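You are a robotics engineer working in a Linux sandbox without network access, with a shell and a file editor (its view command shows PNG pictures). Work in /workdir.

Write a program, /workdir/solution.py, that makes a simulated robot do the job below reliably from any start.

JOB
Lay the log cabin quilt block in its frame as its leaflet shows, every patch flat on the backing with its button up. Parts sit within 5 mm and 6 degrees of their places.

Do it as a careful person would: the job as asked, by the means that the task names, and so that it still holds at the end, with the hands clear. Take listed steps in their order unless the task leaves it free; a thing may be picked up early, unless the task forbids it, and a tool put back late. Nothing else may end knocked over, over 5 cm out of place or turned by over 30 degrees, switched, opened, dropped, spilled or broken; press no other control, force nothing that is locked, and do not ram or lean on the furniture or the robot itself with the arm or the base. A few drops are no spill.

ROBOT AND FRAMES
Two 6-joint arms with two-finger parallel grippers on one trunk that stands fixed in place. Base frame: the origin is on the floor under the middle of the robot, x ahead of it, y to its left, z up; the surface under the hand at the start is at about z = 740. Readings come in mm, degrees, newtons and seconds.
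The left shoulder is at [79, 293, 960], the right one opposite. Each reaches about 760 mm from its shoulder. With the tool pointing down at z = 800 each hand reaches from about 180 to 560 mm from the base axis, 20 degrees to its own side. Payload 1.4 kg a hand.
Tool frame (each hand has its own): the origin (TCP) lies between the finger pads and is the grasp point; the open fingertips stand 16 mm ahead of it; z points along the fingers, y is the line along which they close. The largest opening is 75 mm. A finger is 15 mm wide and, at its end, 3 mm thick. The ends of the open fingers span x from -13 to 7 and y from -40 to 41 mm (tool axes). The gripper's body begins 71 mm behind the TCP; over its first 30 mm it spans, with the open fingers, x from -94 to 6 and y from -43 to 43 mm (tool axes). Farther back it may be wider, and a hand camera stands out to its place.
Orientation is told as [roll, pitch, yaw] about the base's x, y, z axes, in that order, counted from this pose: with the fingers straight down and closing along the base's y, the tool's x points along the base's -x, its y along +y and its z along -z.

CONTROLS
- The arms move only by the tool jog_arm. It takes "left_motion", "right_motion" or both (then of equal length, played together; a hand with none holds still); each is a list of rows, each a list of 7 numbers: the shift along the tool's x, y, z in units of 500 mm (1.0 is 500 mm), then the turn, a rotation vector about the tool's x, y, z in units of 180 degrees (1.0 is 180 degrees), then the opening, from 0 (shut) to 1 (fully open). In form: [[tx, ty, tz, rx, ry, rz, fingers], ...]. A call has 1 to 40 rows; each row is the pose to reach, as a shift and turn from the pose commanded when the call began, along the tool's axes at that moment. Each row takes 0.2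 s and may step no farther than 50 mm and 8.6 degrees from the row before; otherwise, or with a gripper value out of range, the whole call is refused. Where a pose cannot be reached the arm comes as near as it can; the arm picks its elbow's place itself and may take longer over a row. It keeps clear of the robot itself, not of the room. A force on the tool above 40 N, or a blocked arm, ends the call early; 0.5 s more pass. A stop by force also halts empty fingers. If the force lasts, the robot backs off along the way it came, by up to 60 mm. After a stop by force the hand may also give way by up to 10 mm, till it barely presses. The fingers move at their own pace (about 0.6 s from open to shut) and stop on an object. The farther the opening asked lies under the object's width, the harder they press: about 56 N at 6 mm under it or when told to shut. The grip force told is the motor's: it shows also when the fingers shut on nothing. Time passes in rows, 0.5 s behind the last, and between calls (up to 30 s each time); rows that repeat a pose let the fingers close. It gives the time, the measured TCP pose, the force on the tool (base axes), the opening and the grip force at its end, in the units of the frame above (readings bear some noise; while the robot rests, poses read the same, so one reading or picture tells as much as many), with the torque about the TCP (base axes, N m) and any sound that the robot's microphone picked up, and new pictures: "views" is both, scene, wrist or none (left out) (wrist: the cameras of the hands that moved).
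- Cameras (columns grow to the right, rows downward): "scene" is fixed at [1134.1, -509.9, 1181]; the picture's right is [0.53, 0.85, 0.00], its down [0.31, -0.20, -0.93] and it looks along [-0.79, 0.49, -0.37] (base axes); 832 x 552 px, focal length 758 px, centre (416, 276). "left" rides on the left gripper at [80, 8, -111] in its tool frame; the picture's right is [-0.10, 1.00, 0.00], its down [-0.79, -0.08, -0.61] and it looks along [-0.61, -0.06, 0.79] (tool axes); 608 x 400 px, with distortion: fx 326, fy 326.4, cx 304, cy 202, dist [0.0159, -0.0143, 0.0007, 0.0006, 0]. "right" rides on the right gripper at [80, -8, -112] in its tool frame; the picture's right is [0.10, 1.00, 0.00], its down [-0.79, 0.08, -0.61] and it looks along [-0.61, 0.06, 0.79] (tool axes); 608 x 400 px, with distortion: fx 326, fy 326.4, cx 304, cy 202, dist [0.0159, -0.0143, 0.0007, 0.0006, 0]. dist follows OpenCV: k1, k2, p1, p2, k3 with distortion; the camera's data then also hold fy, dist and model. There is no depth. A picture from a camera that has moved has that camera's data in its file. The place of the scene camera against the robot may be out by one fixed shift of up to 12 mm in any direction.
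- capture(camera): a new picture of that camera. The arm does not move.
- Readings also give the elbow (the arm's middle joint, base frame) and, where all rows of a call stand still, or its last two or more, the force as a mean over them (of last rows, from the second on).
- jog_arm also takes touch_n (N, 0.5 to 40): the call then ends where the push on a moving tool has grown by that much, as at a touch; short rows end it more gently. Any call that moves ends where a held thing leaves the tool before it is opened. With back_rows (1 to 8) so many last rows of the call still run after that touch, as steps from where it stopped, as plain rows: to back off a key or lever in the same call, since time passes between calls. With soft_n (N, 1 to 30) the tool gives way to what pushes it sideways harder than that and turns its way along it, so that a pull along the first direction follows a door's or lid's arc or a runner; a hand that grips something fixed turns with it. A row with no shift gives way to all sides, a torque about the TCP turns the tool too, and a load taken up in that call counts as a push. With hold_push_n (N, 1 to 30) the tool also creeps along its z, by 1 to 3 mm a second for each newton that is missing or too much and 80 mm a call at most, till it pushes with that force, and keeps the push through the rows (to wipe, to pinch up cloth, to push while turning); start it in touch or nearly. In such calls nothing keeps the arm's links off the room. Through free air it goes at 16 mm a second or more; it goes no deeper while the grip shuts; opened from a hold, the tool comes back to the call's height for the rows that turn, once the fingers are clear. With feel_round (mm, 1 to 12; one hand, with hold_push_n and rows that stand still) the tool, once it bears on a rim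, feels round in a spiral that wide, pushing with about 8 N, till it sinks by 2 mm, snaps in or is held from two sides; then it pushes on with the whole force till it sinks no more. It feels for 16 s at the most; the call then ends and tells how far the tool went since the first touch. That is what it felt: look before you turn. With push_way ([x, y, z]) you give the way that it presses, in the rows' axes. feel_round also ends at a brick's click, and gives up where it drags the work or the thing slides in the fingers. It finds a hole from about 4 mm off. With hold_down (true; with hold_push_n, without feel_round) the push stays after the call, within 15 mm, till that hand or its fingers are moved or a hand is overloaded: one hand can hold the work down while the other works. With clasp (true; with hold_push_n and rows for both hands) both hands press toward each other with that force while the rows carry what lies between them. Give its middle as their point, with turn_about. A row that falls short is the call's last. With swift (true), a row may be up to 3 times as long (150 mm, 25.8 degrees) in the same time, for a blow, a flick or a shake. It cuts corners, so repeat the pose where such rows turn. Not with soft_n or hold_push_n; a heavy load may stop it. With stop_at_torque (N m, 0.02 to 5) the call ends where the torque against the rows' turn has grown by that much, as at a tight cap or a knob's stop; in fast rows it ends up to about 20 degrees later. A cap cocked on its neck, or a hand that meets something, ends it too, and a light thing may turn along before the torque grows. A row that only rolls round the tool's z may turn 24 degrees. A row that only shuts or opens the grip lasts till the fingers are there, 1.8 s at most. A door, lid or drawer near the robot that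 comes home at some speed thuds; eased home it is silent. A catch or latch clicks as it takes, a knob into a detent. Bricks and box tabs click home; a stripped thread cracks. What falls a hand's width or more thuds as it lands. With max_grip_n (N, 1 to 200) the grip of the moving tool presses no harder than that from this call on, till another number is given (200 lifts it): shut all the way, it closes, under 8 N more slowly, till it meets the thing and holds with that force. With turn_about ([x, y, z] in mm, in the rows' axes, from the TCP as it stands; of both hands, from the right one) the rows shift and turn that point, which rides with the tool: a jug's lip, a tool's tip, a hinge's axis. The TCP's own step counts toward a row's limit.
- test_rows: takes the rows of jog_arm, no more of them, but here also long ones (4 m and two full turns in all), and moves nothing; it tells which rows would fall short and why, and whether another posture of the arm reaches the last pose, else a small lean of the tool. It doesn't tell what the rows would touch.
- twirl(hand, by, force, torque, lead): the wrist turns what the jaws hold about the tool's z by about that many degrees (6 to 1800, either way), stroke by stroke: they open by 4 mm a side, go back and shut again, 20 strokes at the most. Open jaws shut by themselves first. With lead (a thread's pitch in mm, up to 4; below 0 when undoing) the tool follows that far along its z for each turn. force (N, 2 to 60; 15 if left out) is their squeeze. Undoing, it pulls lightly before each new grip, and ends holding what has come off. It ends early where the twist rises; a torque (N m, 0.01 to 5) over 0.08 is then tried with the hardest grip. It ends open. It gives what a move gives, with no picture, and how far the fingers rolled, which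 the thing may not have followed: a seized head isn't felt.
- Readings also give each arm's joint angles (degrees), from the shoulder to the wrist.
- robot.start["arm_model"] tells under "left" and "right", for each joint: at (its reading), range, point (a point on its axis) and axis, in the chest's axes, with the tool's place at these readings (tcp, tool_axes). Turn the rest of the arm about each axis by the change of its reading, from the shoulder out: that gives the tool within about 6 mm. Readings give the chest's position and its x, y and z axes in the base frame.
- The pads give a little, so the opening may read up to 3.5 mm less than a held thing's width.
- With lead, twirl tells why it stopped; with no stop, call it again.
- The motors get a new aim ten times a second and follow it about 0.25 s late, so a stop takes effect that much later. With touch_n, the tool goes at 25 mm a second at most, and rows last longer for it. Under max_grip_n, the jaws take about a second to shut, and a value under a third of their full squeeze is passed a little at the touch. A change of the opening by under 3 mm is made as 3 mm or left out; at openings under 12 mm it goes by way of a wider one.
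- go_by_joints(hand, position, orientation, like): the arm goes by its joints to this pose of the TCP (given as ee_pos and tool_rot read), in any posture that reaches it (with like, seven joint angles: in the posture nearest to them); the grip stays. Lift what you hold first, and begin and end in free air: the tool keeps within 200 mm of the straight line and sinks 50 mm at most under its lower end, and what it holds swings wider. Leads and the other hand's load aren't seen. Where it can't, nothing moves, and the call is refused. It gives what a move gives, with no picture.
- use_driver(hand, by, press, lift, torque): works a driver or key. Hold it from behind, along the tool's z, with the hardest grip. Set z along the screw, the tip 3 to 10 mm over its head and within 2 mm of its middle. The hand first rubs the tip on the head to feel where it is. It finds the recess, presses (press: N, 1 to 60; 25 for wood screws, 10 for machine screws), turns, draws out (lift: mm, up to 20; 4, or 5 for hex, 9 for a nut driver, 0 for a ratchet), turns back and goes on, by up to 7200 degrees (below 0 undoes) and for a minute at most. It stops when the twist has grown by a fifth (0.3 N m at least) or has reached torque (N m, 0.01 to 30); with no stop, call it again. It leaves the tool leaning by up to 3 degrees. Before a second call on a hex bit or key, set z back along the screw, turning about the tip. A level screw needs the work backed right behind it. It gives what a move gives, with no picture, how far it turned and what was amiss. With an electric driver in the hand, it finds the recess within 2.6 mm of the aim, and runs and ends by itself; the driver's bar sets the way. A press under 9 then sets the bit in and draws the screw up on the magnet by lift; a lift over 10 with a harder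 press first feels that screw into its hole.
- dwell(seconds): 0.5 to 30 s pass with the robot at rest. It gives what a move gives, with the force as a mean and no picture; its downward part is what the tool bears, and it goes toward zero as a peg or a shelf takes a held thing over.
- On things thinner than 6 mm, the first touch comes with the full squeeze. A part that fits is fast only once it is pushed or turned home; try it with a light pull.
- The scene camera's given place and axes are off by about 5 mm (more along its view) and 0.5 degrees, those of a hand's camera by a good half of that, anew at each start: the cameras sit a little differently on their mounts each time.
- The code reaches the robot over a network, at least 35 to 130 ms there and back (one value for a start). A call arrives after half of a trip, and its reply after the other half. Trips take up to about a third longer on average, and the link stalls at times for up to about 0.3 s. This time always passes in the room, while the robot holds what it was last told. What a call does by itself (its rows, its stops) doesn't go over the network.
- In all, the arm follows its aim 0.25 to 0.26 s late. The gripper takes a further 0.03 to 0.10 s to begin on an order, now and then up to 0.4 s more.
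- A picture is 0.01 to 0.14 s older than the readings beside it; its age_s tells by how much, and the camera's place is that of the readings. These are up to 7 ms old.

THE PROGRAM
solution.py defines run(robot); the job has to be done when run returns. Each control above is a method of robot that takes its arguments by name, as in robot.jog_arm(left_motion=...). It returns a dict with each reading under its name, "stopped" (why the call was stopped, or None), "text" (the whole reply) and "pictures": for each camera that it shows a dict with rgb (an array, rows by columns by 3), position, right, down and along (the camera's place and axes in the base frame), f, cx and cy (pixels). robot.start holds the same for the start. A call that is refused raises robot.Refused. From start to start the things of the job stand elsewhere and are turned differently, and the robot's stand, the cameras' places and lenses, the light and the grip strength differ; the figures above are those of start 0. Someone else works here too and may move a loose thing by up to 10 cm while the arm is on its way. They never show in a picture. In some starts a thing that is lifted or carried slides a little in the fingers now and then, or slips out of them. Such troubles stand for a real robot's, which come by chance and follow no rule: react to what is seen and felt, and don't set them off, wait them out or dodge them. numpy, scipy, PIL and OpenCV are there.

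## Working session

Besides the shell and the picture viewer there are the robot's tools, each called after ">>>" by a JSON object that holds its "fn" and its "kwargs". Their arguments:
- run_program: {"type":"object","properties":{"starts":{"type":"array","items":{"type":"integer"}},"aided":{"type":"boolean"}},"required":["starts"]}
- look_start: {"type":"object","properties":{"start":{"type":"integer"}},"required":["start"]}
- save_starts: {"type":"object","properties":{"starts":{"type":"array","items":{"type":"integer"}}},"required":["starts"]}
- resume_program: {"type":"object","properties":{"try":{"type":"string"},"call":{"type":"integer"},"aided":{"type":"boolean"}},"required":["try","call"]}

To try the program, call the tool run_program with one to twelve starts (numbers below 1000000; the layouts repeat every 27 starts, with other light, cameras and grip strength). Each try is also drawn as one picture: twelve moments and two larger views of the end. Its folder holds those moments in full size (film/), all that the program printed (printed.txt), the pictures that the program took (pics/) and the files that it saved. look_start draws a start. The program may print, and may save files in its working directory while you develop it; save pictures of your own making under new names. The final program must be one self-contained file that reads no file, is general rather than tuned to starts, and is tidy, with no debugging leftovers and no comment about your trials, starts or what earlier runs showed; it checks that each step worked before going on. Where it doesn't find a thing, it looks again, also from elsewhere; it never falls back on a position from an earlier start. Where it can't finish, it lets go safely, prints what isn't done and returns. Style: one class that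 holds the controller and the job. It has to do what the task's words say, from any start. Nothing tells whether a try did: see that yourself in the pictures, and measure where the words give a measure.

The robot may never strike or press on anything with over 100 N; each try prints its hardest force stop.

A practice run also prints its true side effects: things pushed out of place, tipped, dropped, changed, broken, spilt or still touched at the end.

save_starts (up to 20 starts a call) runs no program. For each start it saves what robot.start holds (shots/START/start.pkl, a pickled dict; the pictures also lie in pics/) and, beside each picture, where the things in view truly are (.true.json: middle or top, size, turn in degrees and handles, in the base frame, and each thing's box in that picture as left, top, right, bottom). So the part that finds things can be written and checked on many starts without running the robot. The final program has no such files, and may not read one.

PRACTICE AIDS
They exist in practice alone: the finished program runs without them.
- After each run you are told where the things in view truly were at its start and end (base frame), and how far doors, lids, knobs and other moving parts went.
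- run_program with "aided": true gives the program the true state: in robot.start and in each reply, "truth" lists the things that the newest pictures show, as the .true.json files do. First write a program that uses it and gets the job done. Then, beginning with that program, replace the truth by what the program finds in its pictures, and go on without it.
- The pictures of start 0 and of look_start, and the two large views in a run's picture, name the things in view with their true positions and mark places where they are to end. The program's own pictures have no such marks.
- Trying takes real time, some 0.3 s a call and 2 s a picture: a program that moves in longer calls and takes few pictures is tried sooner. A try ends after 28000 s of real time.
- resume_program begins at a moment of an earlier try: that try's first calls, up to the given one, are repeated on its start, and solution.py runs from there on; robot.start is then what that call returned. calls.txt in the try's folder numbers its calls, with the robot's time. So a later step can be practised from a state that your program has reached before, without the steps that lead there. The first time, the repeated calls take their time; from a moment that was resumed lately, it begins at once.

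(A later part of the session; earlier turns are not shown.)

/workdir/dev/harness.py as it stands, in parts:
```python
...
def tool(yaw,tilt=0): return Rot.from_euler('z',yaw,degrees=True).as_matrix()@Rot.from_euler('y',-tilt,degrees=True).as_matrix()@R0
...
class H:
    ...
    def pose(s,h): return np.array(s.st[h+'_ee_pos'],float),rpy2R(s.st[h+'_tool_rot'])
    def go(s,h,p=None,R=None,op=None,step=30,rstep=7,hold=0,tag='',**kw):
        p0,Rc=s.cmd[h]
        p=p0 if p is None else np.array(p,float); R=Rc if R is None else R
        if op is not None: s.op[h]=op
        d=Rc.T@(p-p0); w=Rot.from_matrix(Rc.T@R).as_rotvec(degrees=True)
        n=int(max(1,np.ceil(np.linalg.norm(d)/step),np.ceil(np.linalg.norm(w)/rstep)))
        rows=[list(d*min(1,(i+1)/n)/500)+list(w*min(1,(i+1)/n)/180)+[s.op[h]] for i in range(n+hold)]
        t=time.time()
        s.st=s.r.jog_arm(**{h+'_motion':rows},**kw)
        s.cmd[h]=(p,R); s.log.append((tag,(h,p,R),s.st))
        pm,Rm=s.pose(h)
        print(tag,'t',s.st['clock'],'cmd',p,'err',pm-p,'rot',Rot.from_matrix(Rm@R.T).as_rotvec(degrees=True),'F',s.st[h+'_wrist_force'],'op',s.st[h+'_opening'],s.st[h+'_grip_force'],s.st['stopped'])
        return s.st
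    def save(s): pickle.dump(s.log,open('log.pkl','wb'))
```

>>> {"fn": "run_program", "kwargs": {"starts": [0], "aided": true}}

```text
start 0: the program ran to its end; ended at 99 s after 96 calls; force stops 0; side effects: none; picture: runs/005_start0/film.png
truly, at the start (base frame, mm): quilt block frame middle [649.0, 75.0, 749.0], turned 22.0 degrees; square patch middle [191.0, 66.0, 753.0], turned -28.0 degrees; square patch middle [456.0, 123.0, 753.0], turned 19.0 degrees; strip patch middle [379.0, -18.0, 753.0], turned 10.0 degrees; strip patch middle [310.0, -140.0, 753.0], turned 104.0 degrees; strip patch middle [304.0, 111.0, 753.0], turned -20.0 degrees; strip patch middle [405.0, -160.0, 753.0], turned -69.0 degrees; strip patch middle [298.0, -27.0, 753.0], turned 29.0 degrees; strip patch middle [391.0, 119.0, 753.0], turned -10.0 degrees; strip patch middle [478.0, -11.0, 753.0], turned -8.0 degrees; quilt block leaflet middle [502.0, 321.0, 873.0], turned 0.0 degrees
truly, at the end (base frame, mm): quilt block frame middle [649.0, 75.0, 749.0], turned 22.0 degrees; square patch middle [191.0, 66.0, 753.0], turned -28.0 degrees; square patch middle [456.0, 123.0, 753.0], turned 19.0 degrees; strip patch middle [379.0, -18.0, 753.0], turned 10.0 degrees; strip patch middle [310.0, -140.0, 753.0], turned 104.0 degrees; strip patch middle [304.0, 111.0, 753.0], turned -20.0 degrees; strip patch middle [405.0, -160.0, 753.0], turned -69.0 degrees; strip patch middle [298.0, -27.0, 753.0], turned 29.0 degrees; strip patch middle [391.0, 119.0, 753.0], turned -10.0 degrees; strip patch middle [478.0, -11.0, 753.0], turned -8.0 degrees; quilt block leaflet middle [502.0, 321.0, 873.0], turned 0.0 degrees
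1.2  -20.6   13.8] rot [  1.31  -6.2  -18.6 ] F [-1.1, 0.3, 0.0] op 30.0 0.1 None
yaw t 77.1 cmd [ 405. -160.  800.] err [-100.2  -20.2   14.5] rot [  1.5   -6.15 -18.58] F [3.8, 2.6, -0.3] op 30.0 0.0 None
yaw t 77.9 cmd [ 405. -160.  800.] err [-100.9  -19.3   14.5] rot [  1.31  -6.19 -18.29] F [1.1, 0.3, -2.3] op 30.0 0.0 None
yaw t 78.8 cmd [ 405. -160.  800.] err [-101.3  -20.    14.1] rot [  1.25  -6.   -18.38] F [-0.7, -0.3, -0.1] op 30.0 0.0 None
y81 t 81.3 cmd [ 405. -160.  800.] err [-100.2  -21.1   12.3] rot [  1.7   -5.97 -19.24] F [2.3, 1.4, -0.8] op 30.0 0.1 None
y-39 t 85.5 cmd [ 405. -160.  800.] err [-101.3  -21.    13.8] rot [  1.27  -6.12 -18.64] F [3.3, 0.9, -0.3] op 30.0 0.0 None
white t 88.6 cmd [379. -18. 810.] err [-53.8 -19.1  17. ] rot [  1.9   -6.22 -19.36] F [-2.7, -1.5, 0.6] op 30.0 0.1 None
cream t 89.9 cmd [298. -27. 810.] err [-53.5   8.1   6.1] rot [  1.38  -5.71 -19.07] F [2.6, 2.3, -0.6] op 30.0 0.0 None
purple t 92.0 cmd [478. -11. 810.] err [-57.5 -51.3  28.6] rot [  1.55  -6.39 -19.  ] F [-5.8, -3.1, 0.7] op 30.0 0.1 None
frame t 93.3 cmd [560.  20. 820.] err [-53.7 -77.2  37.2] rot [  1.39  -5.65 -18.84] F [-4.6, -3.5, -0.7] op 30.0 0.1 None
far t 95.0 cmd [700. 100. 850.] err [ -78.2 -144.9   44. ] rot [  1.42  -6.4  -19.6 ] F [-1.0, -0.8, -0.4] op 30.0 0.0 None
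clock: 95.0
left_ee_pos: [355.3, 171.7, 958.9]
left_tool_rot: [-0.3, -0.1, 0.0]
left_wrist_force: [-0.6, 0.0, 0.9]
left_moment: [-0.01, -0.02, 0.02]
left_opening: 74.9
left_grip_force: 0.1
left_joint angles: [20.6, 19.9, 0.0, 86.0, 73.9, 89.7, 20.6]
left_elbow: [162.9, 260.9, 1208.0]
right_ee_pos: [621.8, -44.9, 894.0]
right_tool_rot: [-1.5, -36.4, 14.2]
right_wrist_force: [-1.0, -0.8, -0.4]
right_moment: [0.0, -0.1, -0.06]
right_opening: 30.0
right_grip_force: 0.0
right_joint angles: [26.1, 70.8, 0.0, 17.5, 56.1, 98.5, 9.6]
right_elbow: [302.1, -181.9, 1047.0]
right hand out of reach, approached as far as the arm can: row 5 (row 5: the arm is stretched; short by 16.0 mm and 0.0 degrees)
right joints allow a turn about the tool's z of: [110.0, -130.0]
chest position: [-0.2, -0.0, 959.9]
chest axes: [[1.0, 0.0, 0.0], [0.0, 1.0, 0.0], [0.0, 0.0, 1.0]]
still t 96.0 cmd [700. 100. 850.] err [ -81.  -139.1   45.6] rot [  1.49  -6.48 -19.1 ] F [-0.8, -0.6, -0.8] op 30.0 0.1 None
back t 98.3 cmd [500.   0. 900.] err [-106.8  -68.8   16. ] rot [  1.14  -5.65 -18.7 ] F [4.3, 3.6, 0.3] op 30.0 0.2 None
dict_keys(['stopped', 'text', 'taken', 'truth', 'pictures']) taken
```

```bash
cd /workdir; ls runs/005_start0 runs/005_start0/pics; head -45 runs/005_start0/printed.txt | cut -c1-220; head runs/005_start0/calls.txt | cut -c1-200
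```

```text
runs/005_start0:
calls.txt
film
film.png
log.pkl
pics
printed.txt
solution.py

runs/005_start0/pics:
000_left.json
000_left.png
000_right.json
000_right.png
000_scene.json
000_scene.png
002_right.json
002_right.png
003_right.json
003_right.png
004_right.json
004_right.png
004_scene.json
004_scene.png
005_right.json
005_right.png
006_right.json
006_right.png
007_right.json
007_right.png
007_scene.json
007_scene.png
100_right.json
100_right.png
101_right.json
101_right.png
103_right.json
103_right.png
104_right.json
104_right.png
105_right.json
105_right.png
107_right.json
107_right.png
107_scene.json
107_scene.png
112_right.json
112_right.png
still t 1.0 cmd [ 317.3 -105.3  981.8] err [0.1 0.1 0. ] rot [-0.   0.   0.1] F [0.1, 0.2, -0.1] op 74.9 0.1 None
s1 t 2.3 cmd [ 380. -100.  960.] err [-36.6  -0.4  10.2] rot [  3.35 -13.62 -12.34] F [-2.0, -1.1, -1.7] op 74.9 0.0 None
clock: 2.3
left_ee_pos: [355.3, 171.8, 958.9]
left_tool_rot: [-0.3, -0.1, 0.0]
left_wrist_force: [-0.1, 0.1, -0.3]
left_moment: [-0.01, 0.02, 0.0]
left_opening: 74.9
left_grip_force: 0.2
left_joint angles: [20.6, 19.9, 0.0, 86.0, 73.9, 89.7, 20.6]
left_elbow: [162.9, 260.9, 1208.0]
right_ee_pos: [343.4, -100.4, 970.2]
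right_tool_rot: [0.0, 6.0, 7.6]
right_wrist_force: [-2.0, -1.1, -1.7]
right_moment: [0.03, -0.1, 0.0]
right_opening: 74.9
right_grip_force: 0.0
right_joint angles: [31.1, 31.4, 0.0, 68.0, 86.1, 87.6, 23.4]
right_elbow: [195.1, -218.9, 1184.8]
right hand out of reach, approached as far as the arm can: row 3 (row 3: joint 4 at its end (1 is at the shoulder); short by 14.0 mm and 6.0 degrees)
right joints allow a turn about the tool's z of: [90.0, -150.0]
chest position: [-0.2, -0.0, 959.9]
chest axes: [[1.0, 0.0, 0.0], [0.0, 1.0, 0.0], [0.0, 0.0, 1.0]]
s2 t 3.5 cmd [450. -50. 950.] err [-77.7 -36.9  19.1] rot [  3.09  -7.75 -19.19] F [6.2, 4.6, 0.8] op 74.9 0.0 None
s3 t 5.2 cmd [560.  20. 900.] err [-63.7 -81.1  39.1] rot [  1.86  -6.01 -19.07] F [5.1, 3.6, 2.3] op 74.9 0.1 None
p1 t 7.7 cmd [ 405. -160.  860.] err [-107.6  -21.3   13. ] rot [  1.14  -6.02 -18.59] F [1.2, 0.4, 0.5] op 74.9 0.1 None
p2 t 8.7 cmd [ 405. -160.  820.] err [-101.1  -20.8   16.7] rot [  1.35  -6.59 -18.88] F [-2.9, 0.9, 2.2] op 74.9 0.0 None
p3 t 10.1 cmd [ 405. -160.  800.] err [-98.4 -20.4  16.3] rot [  1.57  -6.75 -19.06] F [-0.1, 0.3, 0.9] op 30.0 0.0 None
ax0 t 11.0 cmd [ 406. -160.  800.] err [-99.4 -20.4  16.4] rot [  1.55  -6.66 -19.07] F [-0.8, 0.5, 0.6] op 30.0 0.1 None
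ax0 t 11.8 cmd [ 407. -160.  800.] err [-100.4  -20.7   15.8] rot [  1.53  -6.56 -19.07] F [-1.0, -0.2, 0.3] op 30.0 0.1 None
ax0 t 12.7 cmd [ 408. -160.  800.] err [-101.3  -21.    15.9] rot [  1.53  -6.56 -19.07] F [-0.7, 0.0, 0.1] op 30.0 0.0 None
ax0 t 13.6 cmd [ 409. -160.  800.] err [-101.4  -21.9   15.8] rot [  1.55  -6.66 -19.07] F [-1.1, 0.1, -0.6] op 30.0 0.1 None
ax0 t 14.4 cmd [ 410. -160.  800.] err [-102.1  -22.3   15.2] rot [  1.41  -6.48 -19.07] F [0.0, 2.1, -0.2] op 30.0 0.0 None
ax0 t 15.3 cmd [ 411. -160.  800.] err [-101.8  -22.5   15.8] rot [  1.43  -6.58 -19.07] F [-0.9, -0.7, 1.1] op 30.0 0.1 None
ax0 t 16.1 cmd [ 412. -160.  800.] err [-102.4  -23.    15.8] rot [  1.44  -6.58 -18.97] F [-4.9, 0.3, 0.7] op 30.0 0.0 None
ax0 t 17.0 cmd [ 413. -160.  800.] err [-102.5  -24.1   14.9] rot [  1.32  -6.5  -19.08] F [-1.7, -1.0, 0.3] op 30.0 0.1 None
ax0 t 17.8 cmd [ 412. -160.  800.] err [-102.3  -22.9   15. ] rot [  1.31  -6.4  -18.88] F [-3.5, -1.8, 0.0] op 30.0 0.2 None
ax0 t 18.7 cmd [ 411. -160.  800.] err [-101.   -23.1   15.2] rot [  1.33  -6.5  -18.88] F [1.8, 0.5, -1.2] op 30.0 0.1 None
ax0 t 19.6 cmd [ 410. -160.  800.] err [-100.2  -23.3   15. ] rot [  1.33  -6.5  -18.88] F [0.3, 0.1, 0.1] op 30.0 0.1 None
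ax0 t 20.5 cmd [ 409. -160.  800.] err [-100.8  -23.4   14.6] rot [  1.29  -6.3  -18.88] F [0.1, 0.4, -0.8] op 30.0 0.1 None
ax0 t 21.4 cmd [ 408. -160.  800.] err [-100.7  -23.    13.9] rot [  1.27  -6.2  -18.88] F [1.8, -0.1, 0.4] op 30.0 0.1 None
ax0 t 22.2 cmd [ 407. -160.  800.] err [-100.7  -22.3   14.1] rot [  1.27  -6.2  -18.88] F [0.4, 1.3, -0.1] op 30.0 0.2 None
ax0 t 23.1 cmd [ 406. -160.  800.] err [-100.8  -22.    14.2] rot [  1.27  -6.2  -18.88] F [1.0, 0.5, -0.3] op 30.0 0.1 None
ax0 t 24.0 cmd [ 405. -160.  800.] err [-100.1  -21.7   13.6] rot [  1.27  -6.2  -18.88] F [0.5, -0.4, -0.8] op 30.0 0.1 None
ax0 t 24.9 cmd [ 404. -160.  800.] err [-100.6  -22.3   13.8] rot [  1.27  -6.2  -18.88] F [1.9, 0.0, -0.3] op 30.0 0.0 None
1 1.0 s jog_arm
2 2.3 s jog_arm
3 3.5 s jog_arm
4 5.2 s jog_arm
5 7.7 s jog_arm
6 8.7 s jog_arm
7 10.1 s jog_arm
8 11.0 s jog_arm
9 11.8 s jog_arm
10 12.7 s jog_arm
```

```bash
cd /workdir; python3 - <<'E'
s=open('dev/harness.py').read()
s=s.replace("""        s.cmd[h]=(p,R); s.log""","""        s.cmd[h]=(p,R)
        if s.st['stopped'] or 'out of reach' in s.st['text']:
            print([l for l in s.st['text'].split('\\n') if 'reach' in l]); s.cmd[h]=s.pose(h)
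        s.log""")
open('dev/harness.py','w').write(s)
E
cat dev/harness.py > solution.py; cat >> solution.py <<'E'
def run(robot):
    h=H(robot); A='right'
    try:
        r=h.go(A,[380,-100,950],tool(20,0),tag='s1',views='wrist')
        h.go(A,[450,-50,900],tool(30,0),tag='s2',views='wrist')
        h.go(A,[560,20,900],tool(35,25),tag='s3',views='both')
        h.go(A,[405,-160,860],tool(21,0),tag='p1',views='wrist')
        h.go(A,[405,-160,820],tag='p2',views='wrist')
        h.go(A,[405,-160,800],op=.4,tag='p3',views='both')
        p=np.array([405,-160,800.])
        for ax in range(3):
            for d in [1]*6+[-1]*8+[2,2,-2]:
                p[ax]+=d; h.go(A,p.copy(),tag='ax%d'%ax)
        for y in [22,23,24,25,24,23,22,21]:
            h.go(A,R=tool(y),tag='yaw')
        h.go(A,[405,-160,800],tool(81),tag='y81',views='wrist')
        h.go(A,[405,-160,800],tool(-39),tag='y-39',views='wrist')
        h.go(A,[379,-18,810],tool(40),tag='white',views='wrist')
        h.go(A,[298,-27,810],tool(40),tag='cream',views='wrist')
        h.go(A,[478,-11,810],tool(35,10),tag='purple',views='wrist')
        h.go(A,[560,20,820],tool(33,30),tag='frame',views='both')
        h.go(A,[500,0,860],tool(33,15),tag='back',views='wrist')
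    finally: h.save()
E
```

```text
(no output)
```

>>> {"fn": "run_program", "kwargs": {"starts": [0], "aided": true}}

```text
start 0: the program ran to its end; ended at 75 s after 72 calls; force stops 0; side effects: none; picture: runs/006_start0/film.png
truly, at the start (base frame, mm): quilt block frame middle [649.0, 75.0, 749.0], turned 22.0 degrees; square patch middle [191.0, 66.0, 753.0], turned -28.0 degrees; square patch middle [456.0, 123.0, 753.0], turned 19.0 degrees; strip patch middle [379.0, -18.0, 753.0], turned 10.0 degrees; strip patch middle [310.0, -140.0, 753.0], turned 104.0 degrees; strip patch middle [304.0, 111.0, 753.0], turned -20.0 degrees; strip patch middle [405.0, -160.0, 753.0], turned -69.0 degrees; strip patch middle [298.0, -27.0, 753.0], turned 29.0 degrees; strip patch middle [391.0, 119.0, 753.0], turned -10.0 degrees; strip patch middle [478.0, -11.0, 753.0], turned -8.0 degrees; quilt block leaflet middle [502.0, 321.0, 873.0], turned 0.0 degrees
truly, at the end (base frame, mm): quilt block frame middle [649.0, 75.0, 749.0], turned 22.0 degrees; square patch middle [191.0, 66.0, 753.0], turned -28.0 degrees; square patch middle [456.0, 123.0, 753.0], turned 19.0 degrees; strip patch middle [379.0, -18.0, 753.0], turned 10.0 degrees; strip patch middle [310.0, -140.0, 753.0], turned 104.0 degrees; strip patch middle [304.0, 111.0, 753.0], turned -20.0 degrees; strip patch middle [405.0, -160.0, 753.0], turned -69.0 degrees; strip patch middle [298.0, -27.0, 753.0], turned 29.0 degrees; strip patch middle [391.0, 119.0, 753.0], turned -10.0 degrees; strip patch middle [478.0, -11.0, 753.0], turned -8.0 degrees; quilt block leaflet middle [502.0, 321.0, 873.0], turned 0.0 degrees; thread guide bar middle [870.0, -42.0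, 746.0], turned 0.0 degrees; cone stand base middle [885.0, 87.0, 748.0], turned 0.0 degrees
8.2 cmd [ 405. -160.  800.] err [-16.   -9.4  11.8] rot [-1.69  2.99  0.11] F [1.9, 0.9, 0.4] op 30.0 0.0 None
ax2 t 49.0 cmd [ 405. -160.  799.] err [-15.9  -7.8  12.2] rot [-1.62  2.8   0.31] F [0.4, -0.8, 2.6] op 30.0 0.1 None
ax2 t 50.1 cmd [ 405. -160.  798.] err [-16.1  -9.1  12.7] rot [-1.65  2.9   0.21] F [-0.5, 0.4, 0.5] op 30.0 0.0 None
ax2 t 50.9 cmd [ 405. -160.  800.] err [-16.6  -9.1  10.9] rot [-1.69  2.99  0.21] F [-0.6, -0.6, 0.3] op 30.0 0.1 None
ax2 t 51.8 cmd [ 405. -160.  802.] err [-16.9  -9.4   9.7] rot [-1.73  3.09  0.22] F [-0.7, -0.2, -0.3] op 30.0 0.0 None
ax2 t 52.7 cmd [ 405. -160.  800.] err [-16.4  -9.7  11.4] rot [-1.69  2.99  0.11] F [0.0, 0.6, -0.6] op 30.0 0.0 None
yaw t 53.5 cmd [ 405. -160.  800.] err [-16.7  -9.2  11.4] rot [-1.73  2.97 -0.09] F [-1.1, -0.1, 0.1] op 30.0 0.1 None
yaw t 54.4 cmd [ 405. -160.  800.] err [-16.2  -9.5  11.6] rot [-1.7   2.97  0.01] F [-0.7, -0.4, 1.2] op 30.0 0.0 None
yaw t 55.3 cmd [ 405. -160.  800.] err [-16.1  -9.6  11.6] rot [-1.74  2.95 -0.39] F [-0.4, 0.2, 0.0] op 30.0 0.0 None
yaw t 56.2 cmd [ 405. -160.  800.] err [-15.5 -10.2  11.3] rot [-1.75  2.83 -0.29] F [-0.2, -0.2, 0.2] op 30.0 0.1 None
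yaw t 57.0 cmd [ 405. -160.  800.] err [-15.5 -10.7  11.7] rot [-1.75  2.94  0.11] F [3.3, 1.8, -1.1] op 30.0 0.1 None
yaw t 57.9 cmd [ 405. -160.  800.] err [-15.4 -10.7  11.1] rot [-1.7   2.97  0.21] F [0.0, -0.5, 0.3] op 30.0 0.1 None
yaw t 58.8 cmd [ 405. -160.  800.] err [-16.2  -9.9  11.1] rot [-1.66  3.    0.51] F [1.5, -0.8, -0.5] op 30.0 0.1 None
yaw t 59.6 cmd [ 405. -160.  800.] err [-16.7  -9.2  10.9] rot [-1.74  3.08  0.62] F [-2.0, -1.2, 0.7] op 30.0 0.0 None
y81 t 62.1 cmd [ 405. -160.  800.] err [-16.5  -9.2   8.2] rot [-1.9   3.34 -0.06] F [2.4, 1.2, -0.5] op 30.0 0.0 None
y-39 t 66.3 cmd [ 405. -160.  800.] err [-16.7  -7.8   9.4] rot [-1.58  3.31  0.65] F [4.1, 1.3, -1.5] op 30.0 0.1 None
white t 69.4 cmd [379. -18. 810.] err [-13.8 -10.2   8. ] rot [-1.68  2.77  0.09] F [-3.3, -2.9, 0.0] op 30.0 0.1 None
cream t 70.7 cmd [298. -27. 810.] err [-13.4 -10.8  10.3] rot [-2.21  3.24  0.39] F [3.1, 3.7, -0.1] op 30.0 0.1 None
purple t 72.7 cmd [478. -11. 810.] err [-16.2  -9.8   3. ] rot [-1.59  2.79 -0.06] F [-7.7, -4.3, -0.4] op 30.0 0.1 None
frame t 74.0 cmd [560.  20. 820.] err [-16.8 -10.5  -1.3] rot [-1.76  3.03  0.19] F [4.9, 3.4, -0.1] op 30.0 0.1 None
back t 75.3 cmd [500.   0. 860.] err [-13.1 -10.3   1.4] rot [-1.5   2.84  0.17] F [-5.2, -3.9, -1.5] op 30.0 0.1 None
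```

```bash
cd /workdir; d=$(ls -d runs/*|tail -1); cat $d/printed.txt | cut -c1-130; cat > dev/sheet.py <<'E'
import sys,glob,cv2,numpy as np
def sheet(files,out,cols=3,scale=1):
    ims=[]
    for f in files:
        im=cv2.imread(f); im=cv2.resize(im,(int(608*scale),int(400*scale)),interpolation=cv2.INTER_AREA)
        cv2.putText(im,f.split('/')[-1][:-4],(4,16),0,.5,(0,255,255),1); ims.append(im)
    while len(ims)%cols: ims.append(np.zeros_like(ims[0]))
    cv2.imwrite(out,np.vstack([np.hstack(ims[i:i+cols]) for i in range(0,len(ims),cols)]))
if __name__=='__main__': sheet(sys.argv[1:],'dev/t.png')
E
python3 dev/sheet.py $(ls $d/pics/*right.png | tail -n +2| head -12)
```

```text
s1 t 1.2 cmd [ 380. -100.  950.] err [-3.1  1.6 -2.5] rot [ 0.26 -0.12  0.1 ] F [-4.1, -1.6, -2.4] op 74.9 0.1 None
['right hand out of reach, approached as far as the arm can: row 4 (row 4: joint 4 at its end (1 is at the shoulder); short by 10.
s2 t 2.9 cmd [450. -50. 900.] err [6.7 3.9 0.9] rot [ 2.44 -3.91 -0.99] F [6.0, 4.4, 0.2] op 74.9 0.1 None
['right hand out of reach, approached as far as the arm can: row 2 (row 2: joint 4 at its end (1 is at the shoulder); short by 22.
s3 t 4.0 cmd [560.  20. 900.] err [-83.7 -54.   -1.4] rot [-8.58 13.75 -4.61] F [-7.0, -4.7, -1.7] op 74.9 0.2 None
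p1 t 5.7 cmd [ 405. -160.  860.] err [-14.2  -7.8  10.9] rot [-1.84  3.36  0.32] F [6.0, 4.0, 0.5] op 74.9 0.0 None
p2 t 6.8 cmd [ 405. -160.  820.] err [-13.4  -8.5  15.1] rot [-1.55  2.62  0.21] F [0.9, 2.0, 1.2] op 74.9 0.0 None
p3 t 8.2 cmd [ 405. -160.  800.] err [-14.   -8.5  15. ] rot [-1.65  2.9   0.21] F [0.7, 0.0, -0.5] op 30.0 0.1 None
ax0 t 9.1 cmd [ 406. -160.  800.] err [-14.3  -8.8  14.5] rot [-1.62  2.81  0.21] F [-0.4, 0.2, -0.2] op 30.0 0.1 None
ax0 t 10.0 cmd [ 407. -160.  800.] err [-15.3  -8.8  14.6] rot [-1.62  2.81  0.21] F [0.3, -0.3, 0.6] op 30.0 0.0 None
ax0 t 10.9 cmd [ 408. -160.  800.] err [-16.4  -8.9  13.4] rot [-1.69  2.99  0.21] F [-1.7, -0.6, 0.3] op 30.0 0.1 None
ax0 t 11.8 cmd [ 409. -160.  800.] err [-16.6  -9.1  13.6] rot [-1.65  2.9   0.21] F [-2.1, 0.1, 0.2] op 30.0 0.1 None
ax0 t 12.6 cmd [ 410. -160.  800.] err [-16.   -8.9  12.3] rot [-1.65  2.9   0.21] F [-4.2, -2.3, 0.4] op 30.0 0.0 None
ax0 t 13.5 cmd [ 411. -160.  800.] err [-17.   -8.7  12.4] rot [-1.65  2.9   0.21] F [-2.3, 0.7, 0.6] op 30.0 0.0 None
ax0 t 14.3 cmd [ 410. -160.  800.] err [-16.   -8.7  12.4] rot [-1.65  2.9   0.21] F [-2.3, -0.1, -0.6] op 30.0 0.0 None
ax0 t 15.2 cmd [ 409. -160.  800.] err [-15.   -8.5  12.5] rot [-1.62  2.81  0.21] F [-0.5, -0.3, 1.1] op 30.0 0.0 None
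ax0 t 16.1 cmd [ 408. -160.  800.] err [-15.7  -9.5  10.9] rot [-1.73  3.09  0.22] F [-1.9, -0.9, 0.0] op 30.0 0.0 None
ax0 t 16.9 cmd [ 407. -160.  800.] err [-15.5  -9.5  10.1] rot [-1.73  3.09  0.22] F [1.2, 0.2, 0.6] op 30.0 0.0 None
ax0 t 17.8 cmd [ 406. -160.  800.] err [-16.4  -9.7   9.8] rot [-1.83  3.37  0.22] F [1.7, 1.0, 0.0] op 30.0 0.1 None
ax0 t 18.6 cmd [ 405. -160.  800.] err [-16.2 -10.    8.7] rot [-1.87  3.46  0.22] F [1.5, 0.3, 1.1] op 30.0 0.1 None
ax0 t 19.5 cmd [ 404. -160.  800.] err [-16.3  -9.8   9.2] rot [-1.87  3.46  0.32] F [1.0, 0.6, -1.0] op 30.0 0.2 None
ax0 t 20.4 cmd [ 403. -160.  800.] err [-16.8 -10.1   9.4] rot [-1.87  3.46  0.32] F [2.0, 0.2, -0.2] op 30.0 0.1 None
ax0 t 21.2 cmd [ 405. -160.  800.] err [-18.6 -10.    9.4] rot [-1.87  3.46  0.32] F [-2.0, -0.9, 0.1] op 30.0 0.1 None
ax0 t 22.1 cmd [ 407. -160.  800.] err [-16.7  -9.1  11.4] rot [-1.65  2.9   0.21] F [-1.3, -1.6, 0.4] op 30.0 0.1 None
ax0 t 23.0 cmd [ 405. -160.  800.] err [-15.1  -9.1  11. ] rot [-1.66  2.9   0.31] F [0.4, -0.1, -0.5] op 30.0 0.1 None
ax1 t 23.9 cmd [ 405. -159.  800.] err [-15.8 -10.4  10.8] rot [-1.69  2.99  0.31] F [-0.3, -0.4, -0.1] op 30.0 0.0 None
ax1 t 24.7 cmd [ 405. -158.  800.] err [-16.1 -10.3  11.2] rot [-1.69  2.99  0.31] F [-1.9, -0.3, -0.4] op 30.0 0.0 None
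ax1 t 25.6 cmd [ 405. -157.  800.] err [-15.9 -10.3  11.5] rot [-1.66  2.9   0.31] F [-1.5, -0.1, 0.4] op 30.0 0.0 None
ax1 t 26.5 cmd [ 405. -156.  800.] err [-15.4 -10.   11.3] rot [-1.62  2.8   0.31] F [-5.3, -3.8, 0.2] op 30.0 0.1 None
ax1 t 27.3 cmd [ 405. -155.  800.] err [-15.5 -10.4  11.4] rot [-1.62  2.8   0.31] F [0.3, 0.3, 0.9] op 30.0 0.0 None
ax1 t 28.2 cmd [ 405. -154.  800.] err [-15.5 -11.5  11.4] rot [-1.62  2.8   0.31] F [-1.6, -1.5, -0.5] op 30.0 0.1 None
ax1 t 29.0 cmd [ 405. -155.  800.] err [-15.2 -10.7  11.5] rot [-1.62  2.8   0.31] F [0.1, 0.3, 0.0] op 30.0 0.2 None
ax1 t 29.9 cmd [ 405. -156.  800.] err [-15.3 -10.2  11.6] rot [-1.62  2.81  0.21] F [-1.2, 0.0, 0.1] op 30.0 0.0 None
ax1 t 30.7 cmd [ 405. -157.  800.] err [-15.2  -9.4  11.7] rot [-1.62  2.81  0.21] F [-0.8, 0.0, -0.2] op 30.0 0.0 None
ax1 t 31.6 cmd [ 405. -158.  800.] err [-14.8  -9.   11.6] rot [-1.62  2.81  0.11] F [1.2, 0.8, -0.8] op 30.0 0.1 None
ax1 t 32.5 cmd [ 405. -159.  800.] err [-15.3  -8.5  11.2] rot [-1.65  2.9   0.11] F [0.8, 1.0, -0.1] op 30.0 0.0 None
ax1 t 33.3 cmd [ 405. -160.  800.] err [-16.1  -8.6  10.7] rot [-1.73  3.09  0.22] F [-1.4, -1.2, 0.2] op 30.0 0.1 None
ax1 t 34.2 cmd [ 405. -161.  800.] err [-16.   -9.3   9.8] rot [-1.76  3.18  0.12] F [0.0, 1.3, 1.9] op 30.0 0.1 None
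ax1 t 35.0 cmd [ 405. -162.  800.] err [-16.3  -8.2  10.3] rot [-1.76  3.18  0.12] F [2.4, 0.2, 0.1] op 30.0 0.0 None
ax1 t 35.9 cmd [ 405. -160.  800.] err [-16.9  -9.4  10.1] rot [-1.76  3.18  0.22] F [-0.7, 0.9, -0.4] op 30.0 0.1 None
ax1 t 36.8 cmd [ 405. -158.  800.] err [-17.3 -10.4  10.1] rot [-1.77  3.18  0.32] F [-0.4, -0.8, -0.6] op 30.0 0.1 None
ax1 t 37.8 cmd [ 405. -160.  800.] err [-16.9  -9.2   9.6] rot [-1.76  3.18  0.22] F [0.6, -0.5, -0.1] op 30.0 0.1 None
ax2 t 38.6 cmd [ 405. -160.  801.] err [-17.   -9.7   8.8] rot [-1.8   3.27  0.12] F [-0.3, 0.3, -1.5] op 30.0 0.1 None
ax2 t 39.5 cmd [ 405. -160.  802.] err [-17.3  -9.7   8.5] rot [-1.83  3.37  0.12] F [-0.3, -0.4, -1.1] op 30.0 0.1 None
ax2 t 40.4 cmd [ 405. -160.  803.] err [-18.1 -10.    8. ] rot [-1.87  3.46  0.12] F [0.3, 0.1, -1.1] op 30.0 0.2 None
ax2 t 41.3 cmd [ 405. -160.  804.] err [-17.6  -9.9   8. ] rot [-1.83  3.37  0.22] F [-0.1, -0.3, -1.0] op 30.0 0.1 None
ax2 t 42.2 cmd [ 405. -160.  805.] err [-17.6  -9.9   7. ] rot [-1.83  3.37  0.22] F [0.1, 1.0, -0.2] op 30.0 0.1 None
ax2 t 43.0 cmd [ 405. -160.  806.] err [-17.9 -10.1   6.8] rot [-1.83  3.37  0.22] F [0.6, -0.2, 0.0] op 30.0 0.1 None
ax2 t 43.9 cmd [ 405. -160.  805.] err [-17.2 -10.1   7.9] rot [-1.83  3.37  0.12] F [-4.6, -1.1, -0.1] op 30.0 0.0 None
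ax2 t 44.7 cmd [ 405. -160.  804.] err [-16.   -9.2   9.8] rot [-1.76  3.18  0.22] F [-3.5, -0.9, 0.2] op 30.0 0.0 None
ax2 t 45.6 cmd [ 405. -160.  803.] err [-15.4  -9.3  10.6] rot [-1.69  2.99  0.11] F [3.4, 2.0, -0.3] op 30.0 0.0 None
ax2 t 46.5 cmd [ 405. -160.  802.] err [-15.5  -8.8  11.5] rot [-1.69  2.99  0.21] F [0.7, 0.5, 0.4] op 30.0 0.1 None
ax2 t 47.3 cmd [ 405. -160.  801.] err [-15.8  -9.2  12.1] rot [-1.69  2.99  0.11] F [1.4, 0.2, 0.8] op 30.0 0.0 None
ax2 t 48.2 cmd [ 405. -160.  800.] err [-16.   -9.4  11.8] rot [-1.69  2.99  0.11] F [1.9, 0.9, 0.4] op 30.0 0.0 None
ax2 t 49.0 cmd [ 405. -160.  799.] err [-15.9  -7.8  12.2] rot [-1.62  2.8   0.31] F [0.4, -0.8, 2.6] op 30.0 0.1 None
ax2 t 50.1 cmd [ 405. -160.  798.] err [-16.1  -9.1  12.7] rot [-1.65  2.9   0.21] F [-0.5, 0.4, 0.5] op 30.0 0.0 None
ax2 t 50.9 cmd [ 405. -160.  800.] err [-16.6  -9.1  10.9] rot [-1.69  2.99  0.21] F [-0.6, -0.6, 0.3] op 30.0 0.1 None
ax2 t 51.8 cmd [ 405. -160.  802.] err [-16.9  -9.4   9.7] rot [-1.73  3.09  0.22] F [-0.7, -0.2, -0.3] op 30.0 0.0 None
ax2 t 52.7 cmd [ 405. -160.  800.] err [-16.4  -9.7  11.4] rot [-1.69  2.99  0.11] F [0.0, 0.6, -0.6] op 30.0 0.0 None
yaw t 53.5 cmd [ 405. -160.  800.] err [-16.7  -9.2  11.4] rot [-1.73  2.97 -0.09] F [-1.1, -0.1, 0.1] op 30.0 0.1 None
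yaw t 54.4 cmd [ 405. -160.  800.] err [-16.2  -9.5  11.6] rot [-1.7   2.97  0.01] F [-0.7, -0.4, 1.2] op 30.0 0.0 None
yaw t 55.3 cmd [ 405. -160.  800.] err [-16.1  -9.6  11.6] rot [-1.74  2.95 -0.39] F [-0.4, 0.2, 0.0] op 30.0 0.0 None
yaw t 56.2 cmd [ 405. -160.  800.] err [-15.5 -10.2  11.3] rot [-1.75  2.83 -0.29] F [-0.2, -0.2, 0.2] op 30.0 0.1 None
yaw t 57.0 cmd [ 405. -160.  800.] err [-15.5 -10.7  11.7] rot [-1.75  2.94  0.11] F [3.3, 1.8, -1.1] op 30.0 0.1 None
yaw t 57.9 cmd [ 405. -160.  800.] err [-15.4 -10.7  11.1] rot [-1.7   2.97  0.21] F [0.0, -0.5, 0.3] op 30.0 0.1 None
yaw t 58.8 cmd [ 405. -160.  800.] err [-16.2  -9.9  11.1] rot [-1.66  3.    0.51] F [1.5, -0.8, -0.5] op 30.0 0.1 None
yaw t 59.6 cmd [ 405. -160.  800.] err [-16.7  -9.2  10.9] rot [-1.74  3.08  0.62] F [-2.0, -1.2, 0.7] op 30.0 0.0 None
y81 t 62.1 cmd [ 405. -160.  800.] err [-16.5  -9.2   8.2] rot [-1.9   3.34 -0.06] F [2.4, 1.2, -0.5] op 30.0 0.0 None
y-39 t 66.3 cmd [ 405. -160.  800.] err [-16.7  -7.8   9.4] rot [-1.58  3.31  0.65] F [4.1, 1.3, -1.5] op 30.0 0.1 None
white t 69.4 cmd [379. -18. 810.] err [-13.8 -10.2   8. ] rot [-1.68  2.77  0.09] F [-3.3, -2.9, 0.0] op 30.0 0.1 None
cream t 70.7 cmd [298. -27. 810.] err [-13.4 -10.8  10.3] rot [-2.21  3.24  0.39] F [3.1, 3.7, -0.1] op 30.0 0.1 None
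purple t 72.7 cmd [478. -11. 810.] err [-16.2  -9.8   3. ] rot [-1.59  2.79 -0.06] F [-7.7, -4.3, -0.4] op 30.0 0.1 None
frame t 74.0 cmd [560.  20. 820.] err [-16.8 -10.5  -1.3] rot [-1.76  3.03  0.19] F [4.9, 3.4, -0.1] op 30.0 0.1 None
back t 75.3 cmd [500.   0. 860.] err [-13.1 -10.3   1.4] rot [-1.5   2.84  0.17] F [-5.2, -3.9, -1.5] op 30.0 0.1 None
```

View /workdir/dev/t.png

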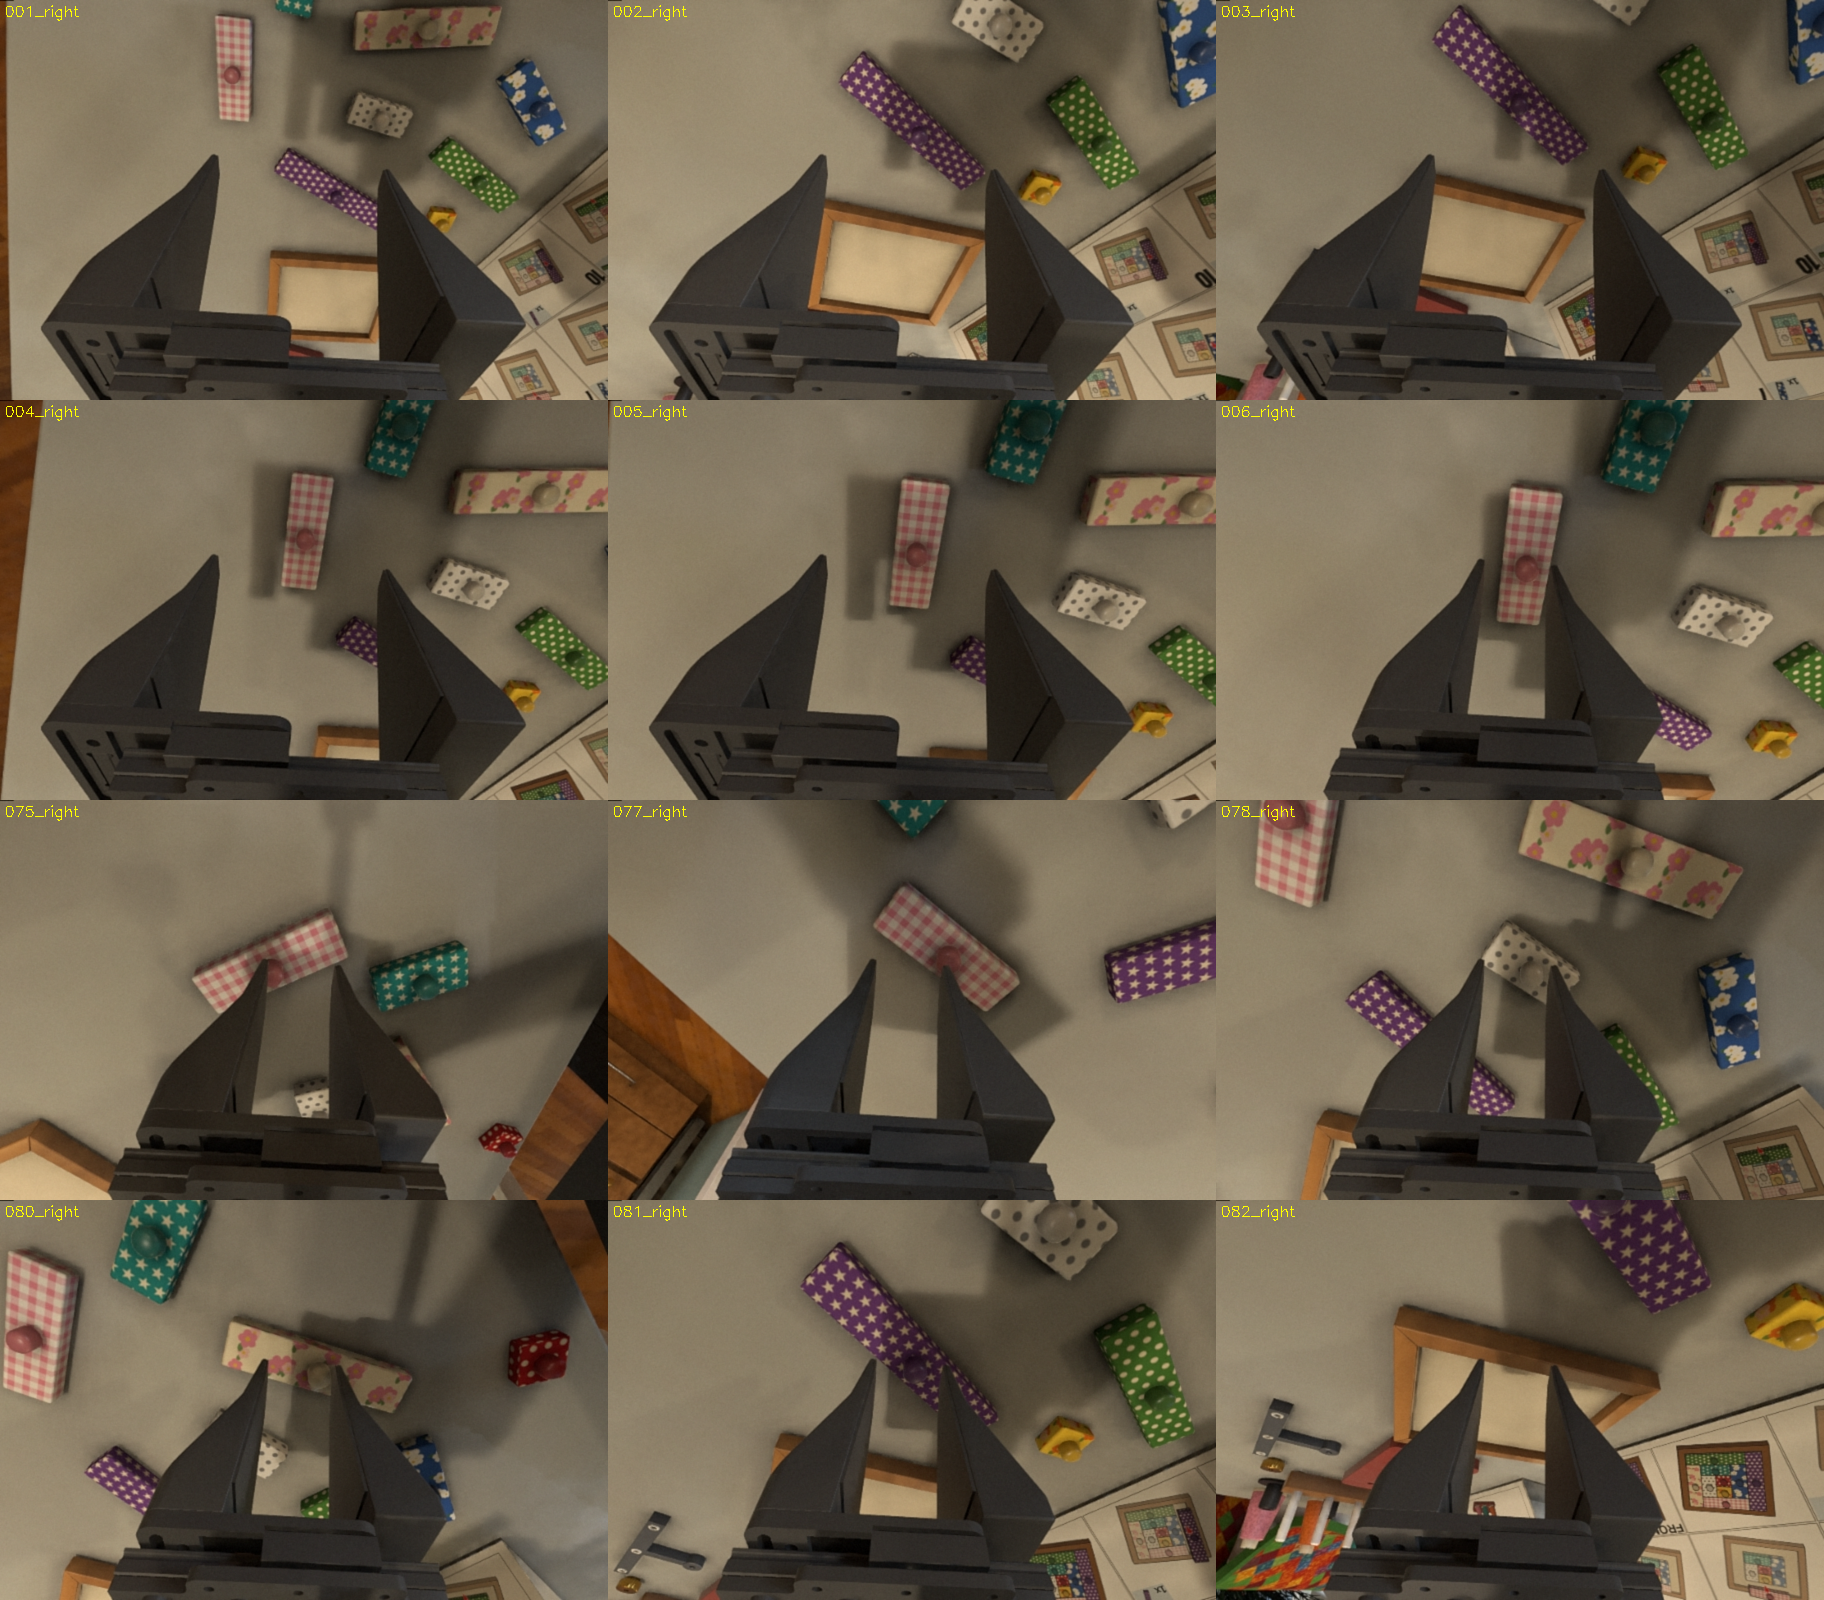

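```bash
cd /workdir; python3 -c "
import cv2,numpy as np
d='runs/006_start0/pics/'
def c(f,x,y,w=200,h=130,k=4): return cv2.resize(cv2.imread(d+f)[y:y+h,x:x+w],None,fx=k,fy=k,interpolation=cv2.INTER_CUBIC)
a=np.hstack([c('082_right.png',408,60),c('082_right.png',165,95)])
b=np.hstack([c('080_right.png',0,70),c('081_right.png',340,0)])
cv2.imwrite('dev/t.png',np.clip(np.vstack([a,b])*1.3,0,255))
"
```

```text
[ WARN:0@0.122] global loadsave.cpp:1063 imwrite_ Unsupported depth image for selected encoder is fallbacked to CV_8U.
```

View /workdir/dev/t.png

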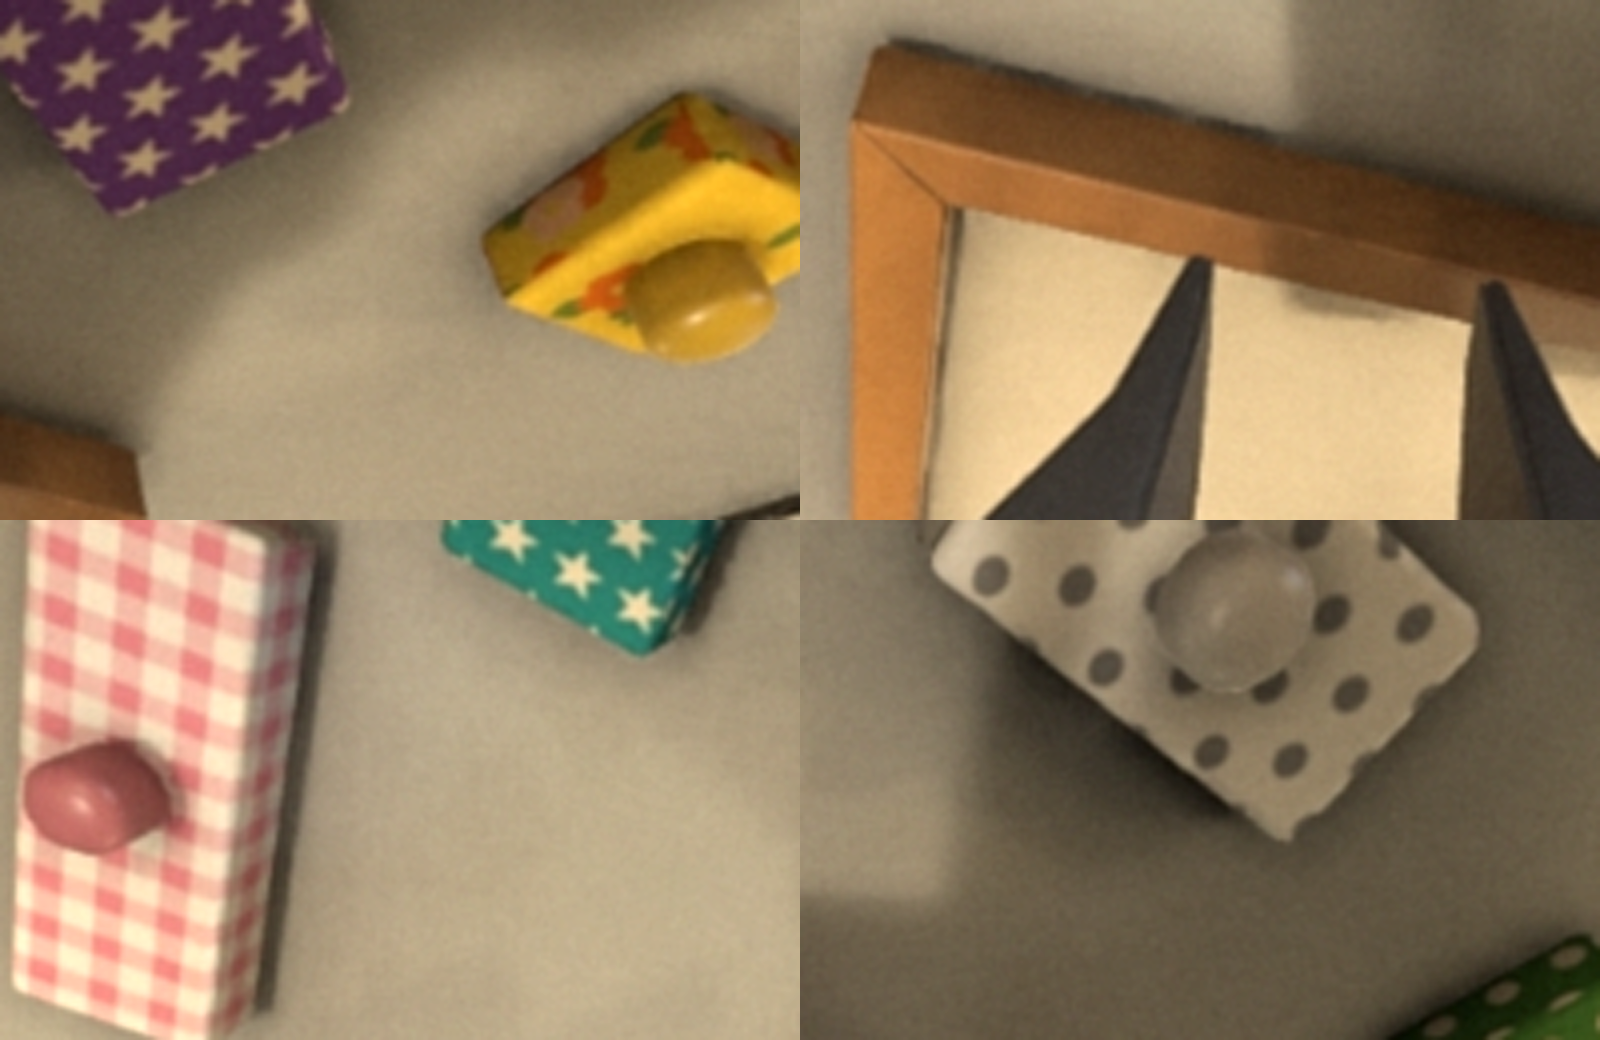

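```bash
cd /workdir; cat > dev/vis.py <<'E'
import numpy as np,cv2,pickle,json
def cam(p):
    R=np.array([p['right'],p['down'],p['along']],float); u,_,vt=np.linalg.svd(R); R=u@vt
    K=np.array([[p['f'],0,p['cx']],[0,p.get('fy',p['f']),p['cy']],[0,0,1.]])
    return R,np.array(p['position'],float),K,np.array(p.get('dist',np.zeros(5)),float)
def proj(c,P):
    R,t,K,d=c
    return cv2.projectPoints((np.asarray(P,float).reshape(-1,3)-t)@R.T,np.zeros(3),np.zeros(3),K,d)[0][:,0]
def rect(x,z,sx=None,sy=None):
    a=np.radians(x['yaw']); ex=np.array([np.cos(a),np.sin(a),0]); ey=np.array([-np.sin(a),np.cos(a),0])
    c=np.array([*x['centre'][:2],z]); sx=sx or x['size'][0]; sy=sy or x['size'][1]
    return np.array([c+i*sx/2*ex+j*sy/2*ey for i,j in((1,1),(-1,1),(-1,-1),(1,-1))])
def overlay(p,things,c=None):
    im=p['rgb'][...,::-1].copy(); c=c or cam(p)
    for x in things:
        if 'patch' in x['name'] or 'frame' in x['name']:
            P=rect(x,752 if 'patch' in x['name'] else 758)
            if ((P-c[1])@c[0][2]).min()>30 and np.abs(proj(c,P)).max()<900:
                cv2.polylines(im,[np.int32(proj(c,P)*16)],True,(0,255,255),1,cv2.LINE_AA,4)
    return im
def grid(ims,cols=3,out='dev/t.png'):
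    ims=list(ims)
    while len(ims)%cols: ims.append(np.zeros_like(ims[0]))
    cv2.imwrite(out,np.vstack([np.hstack(ims[i:i+cols]) for i in range(0,len(ims),cols)]))
def truth(s):
    seen={}
    for c in ('scene','left','right'):
        for x in json.load(open(f'shots/{s}/pics/000_{c}.true.json'))['things']: seen[(x['name'],tuple(x['centre']))]=x
    return list(seen.values())
E
python3 -c "
import sys; sys.path.insert(0,'dev')
from vis import *
L=pickle.load(open('runs/006_start0/log.pkl','rb'))
ims=[overlay(r['pictures']['right'],truth(0)) for t,c,r in L if 'right' in r.get('pictures',{})]
ims=[ims[i] for i in (1,6,7,8,11,12)]
for s in (1,2,5):
    ims.append(overlay(pickle.load(open(f'shots/{s}/start.pkl','rb'))['pictures']['left'],truth(s)))
grid(ims)
"
```

```text
(no output)
```

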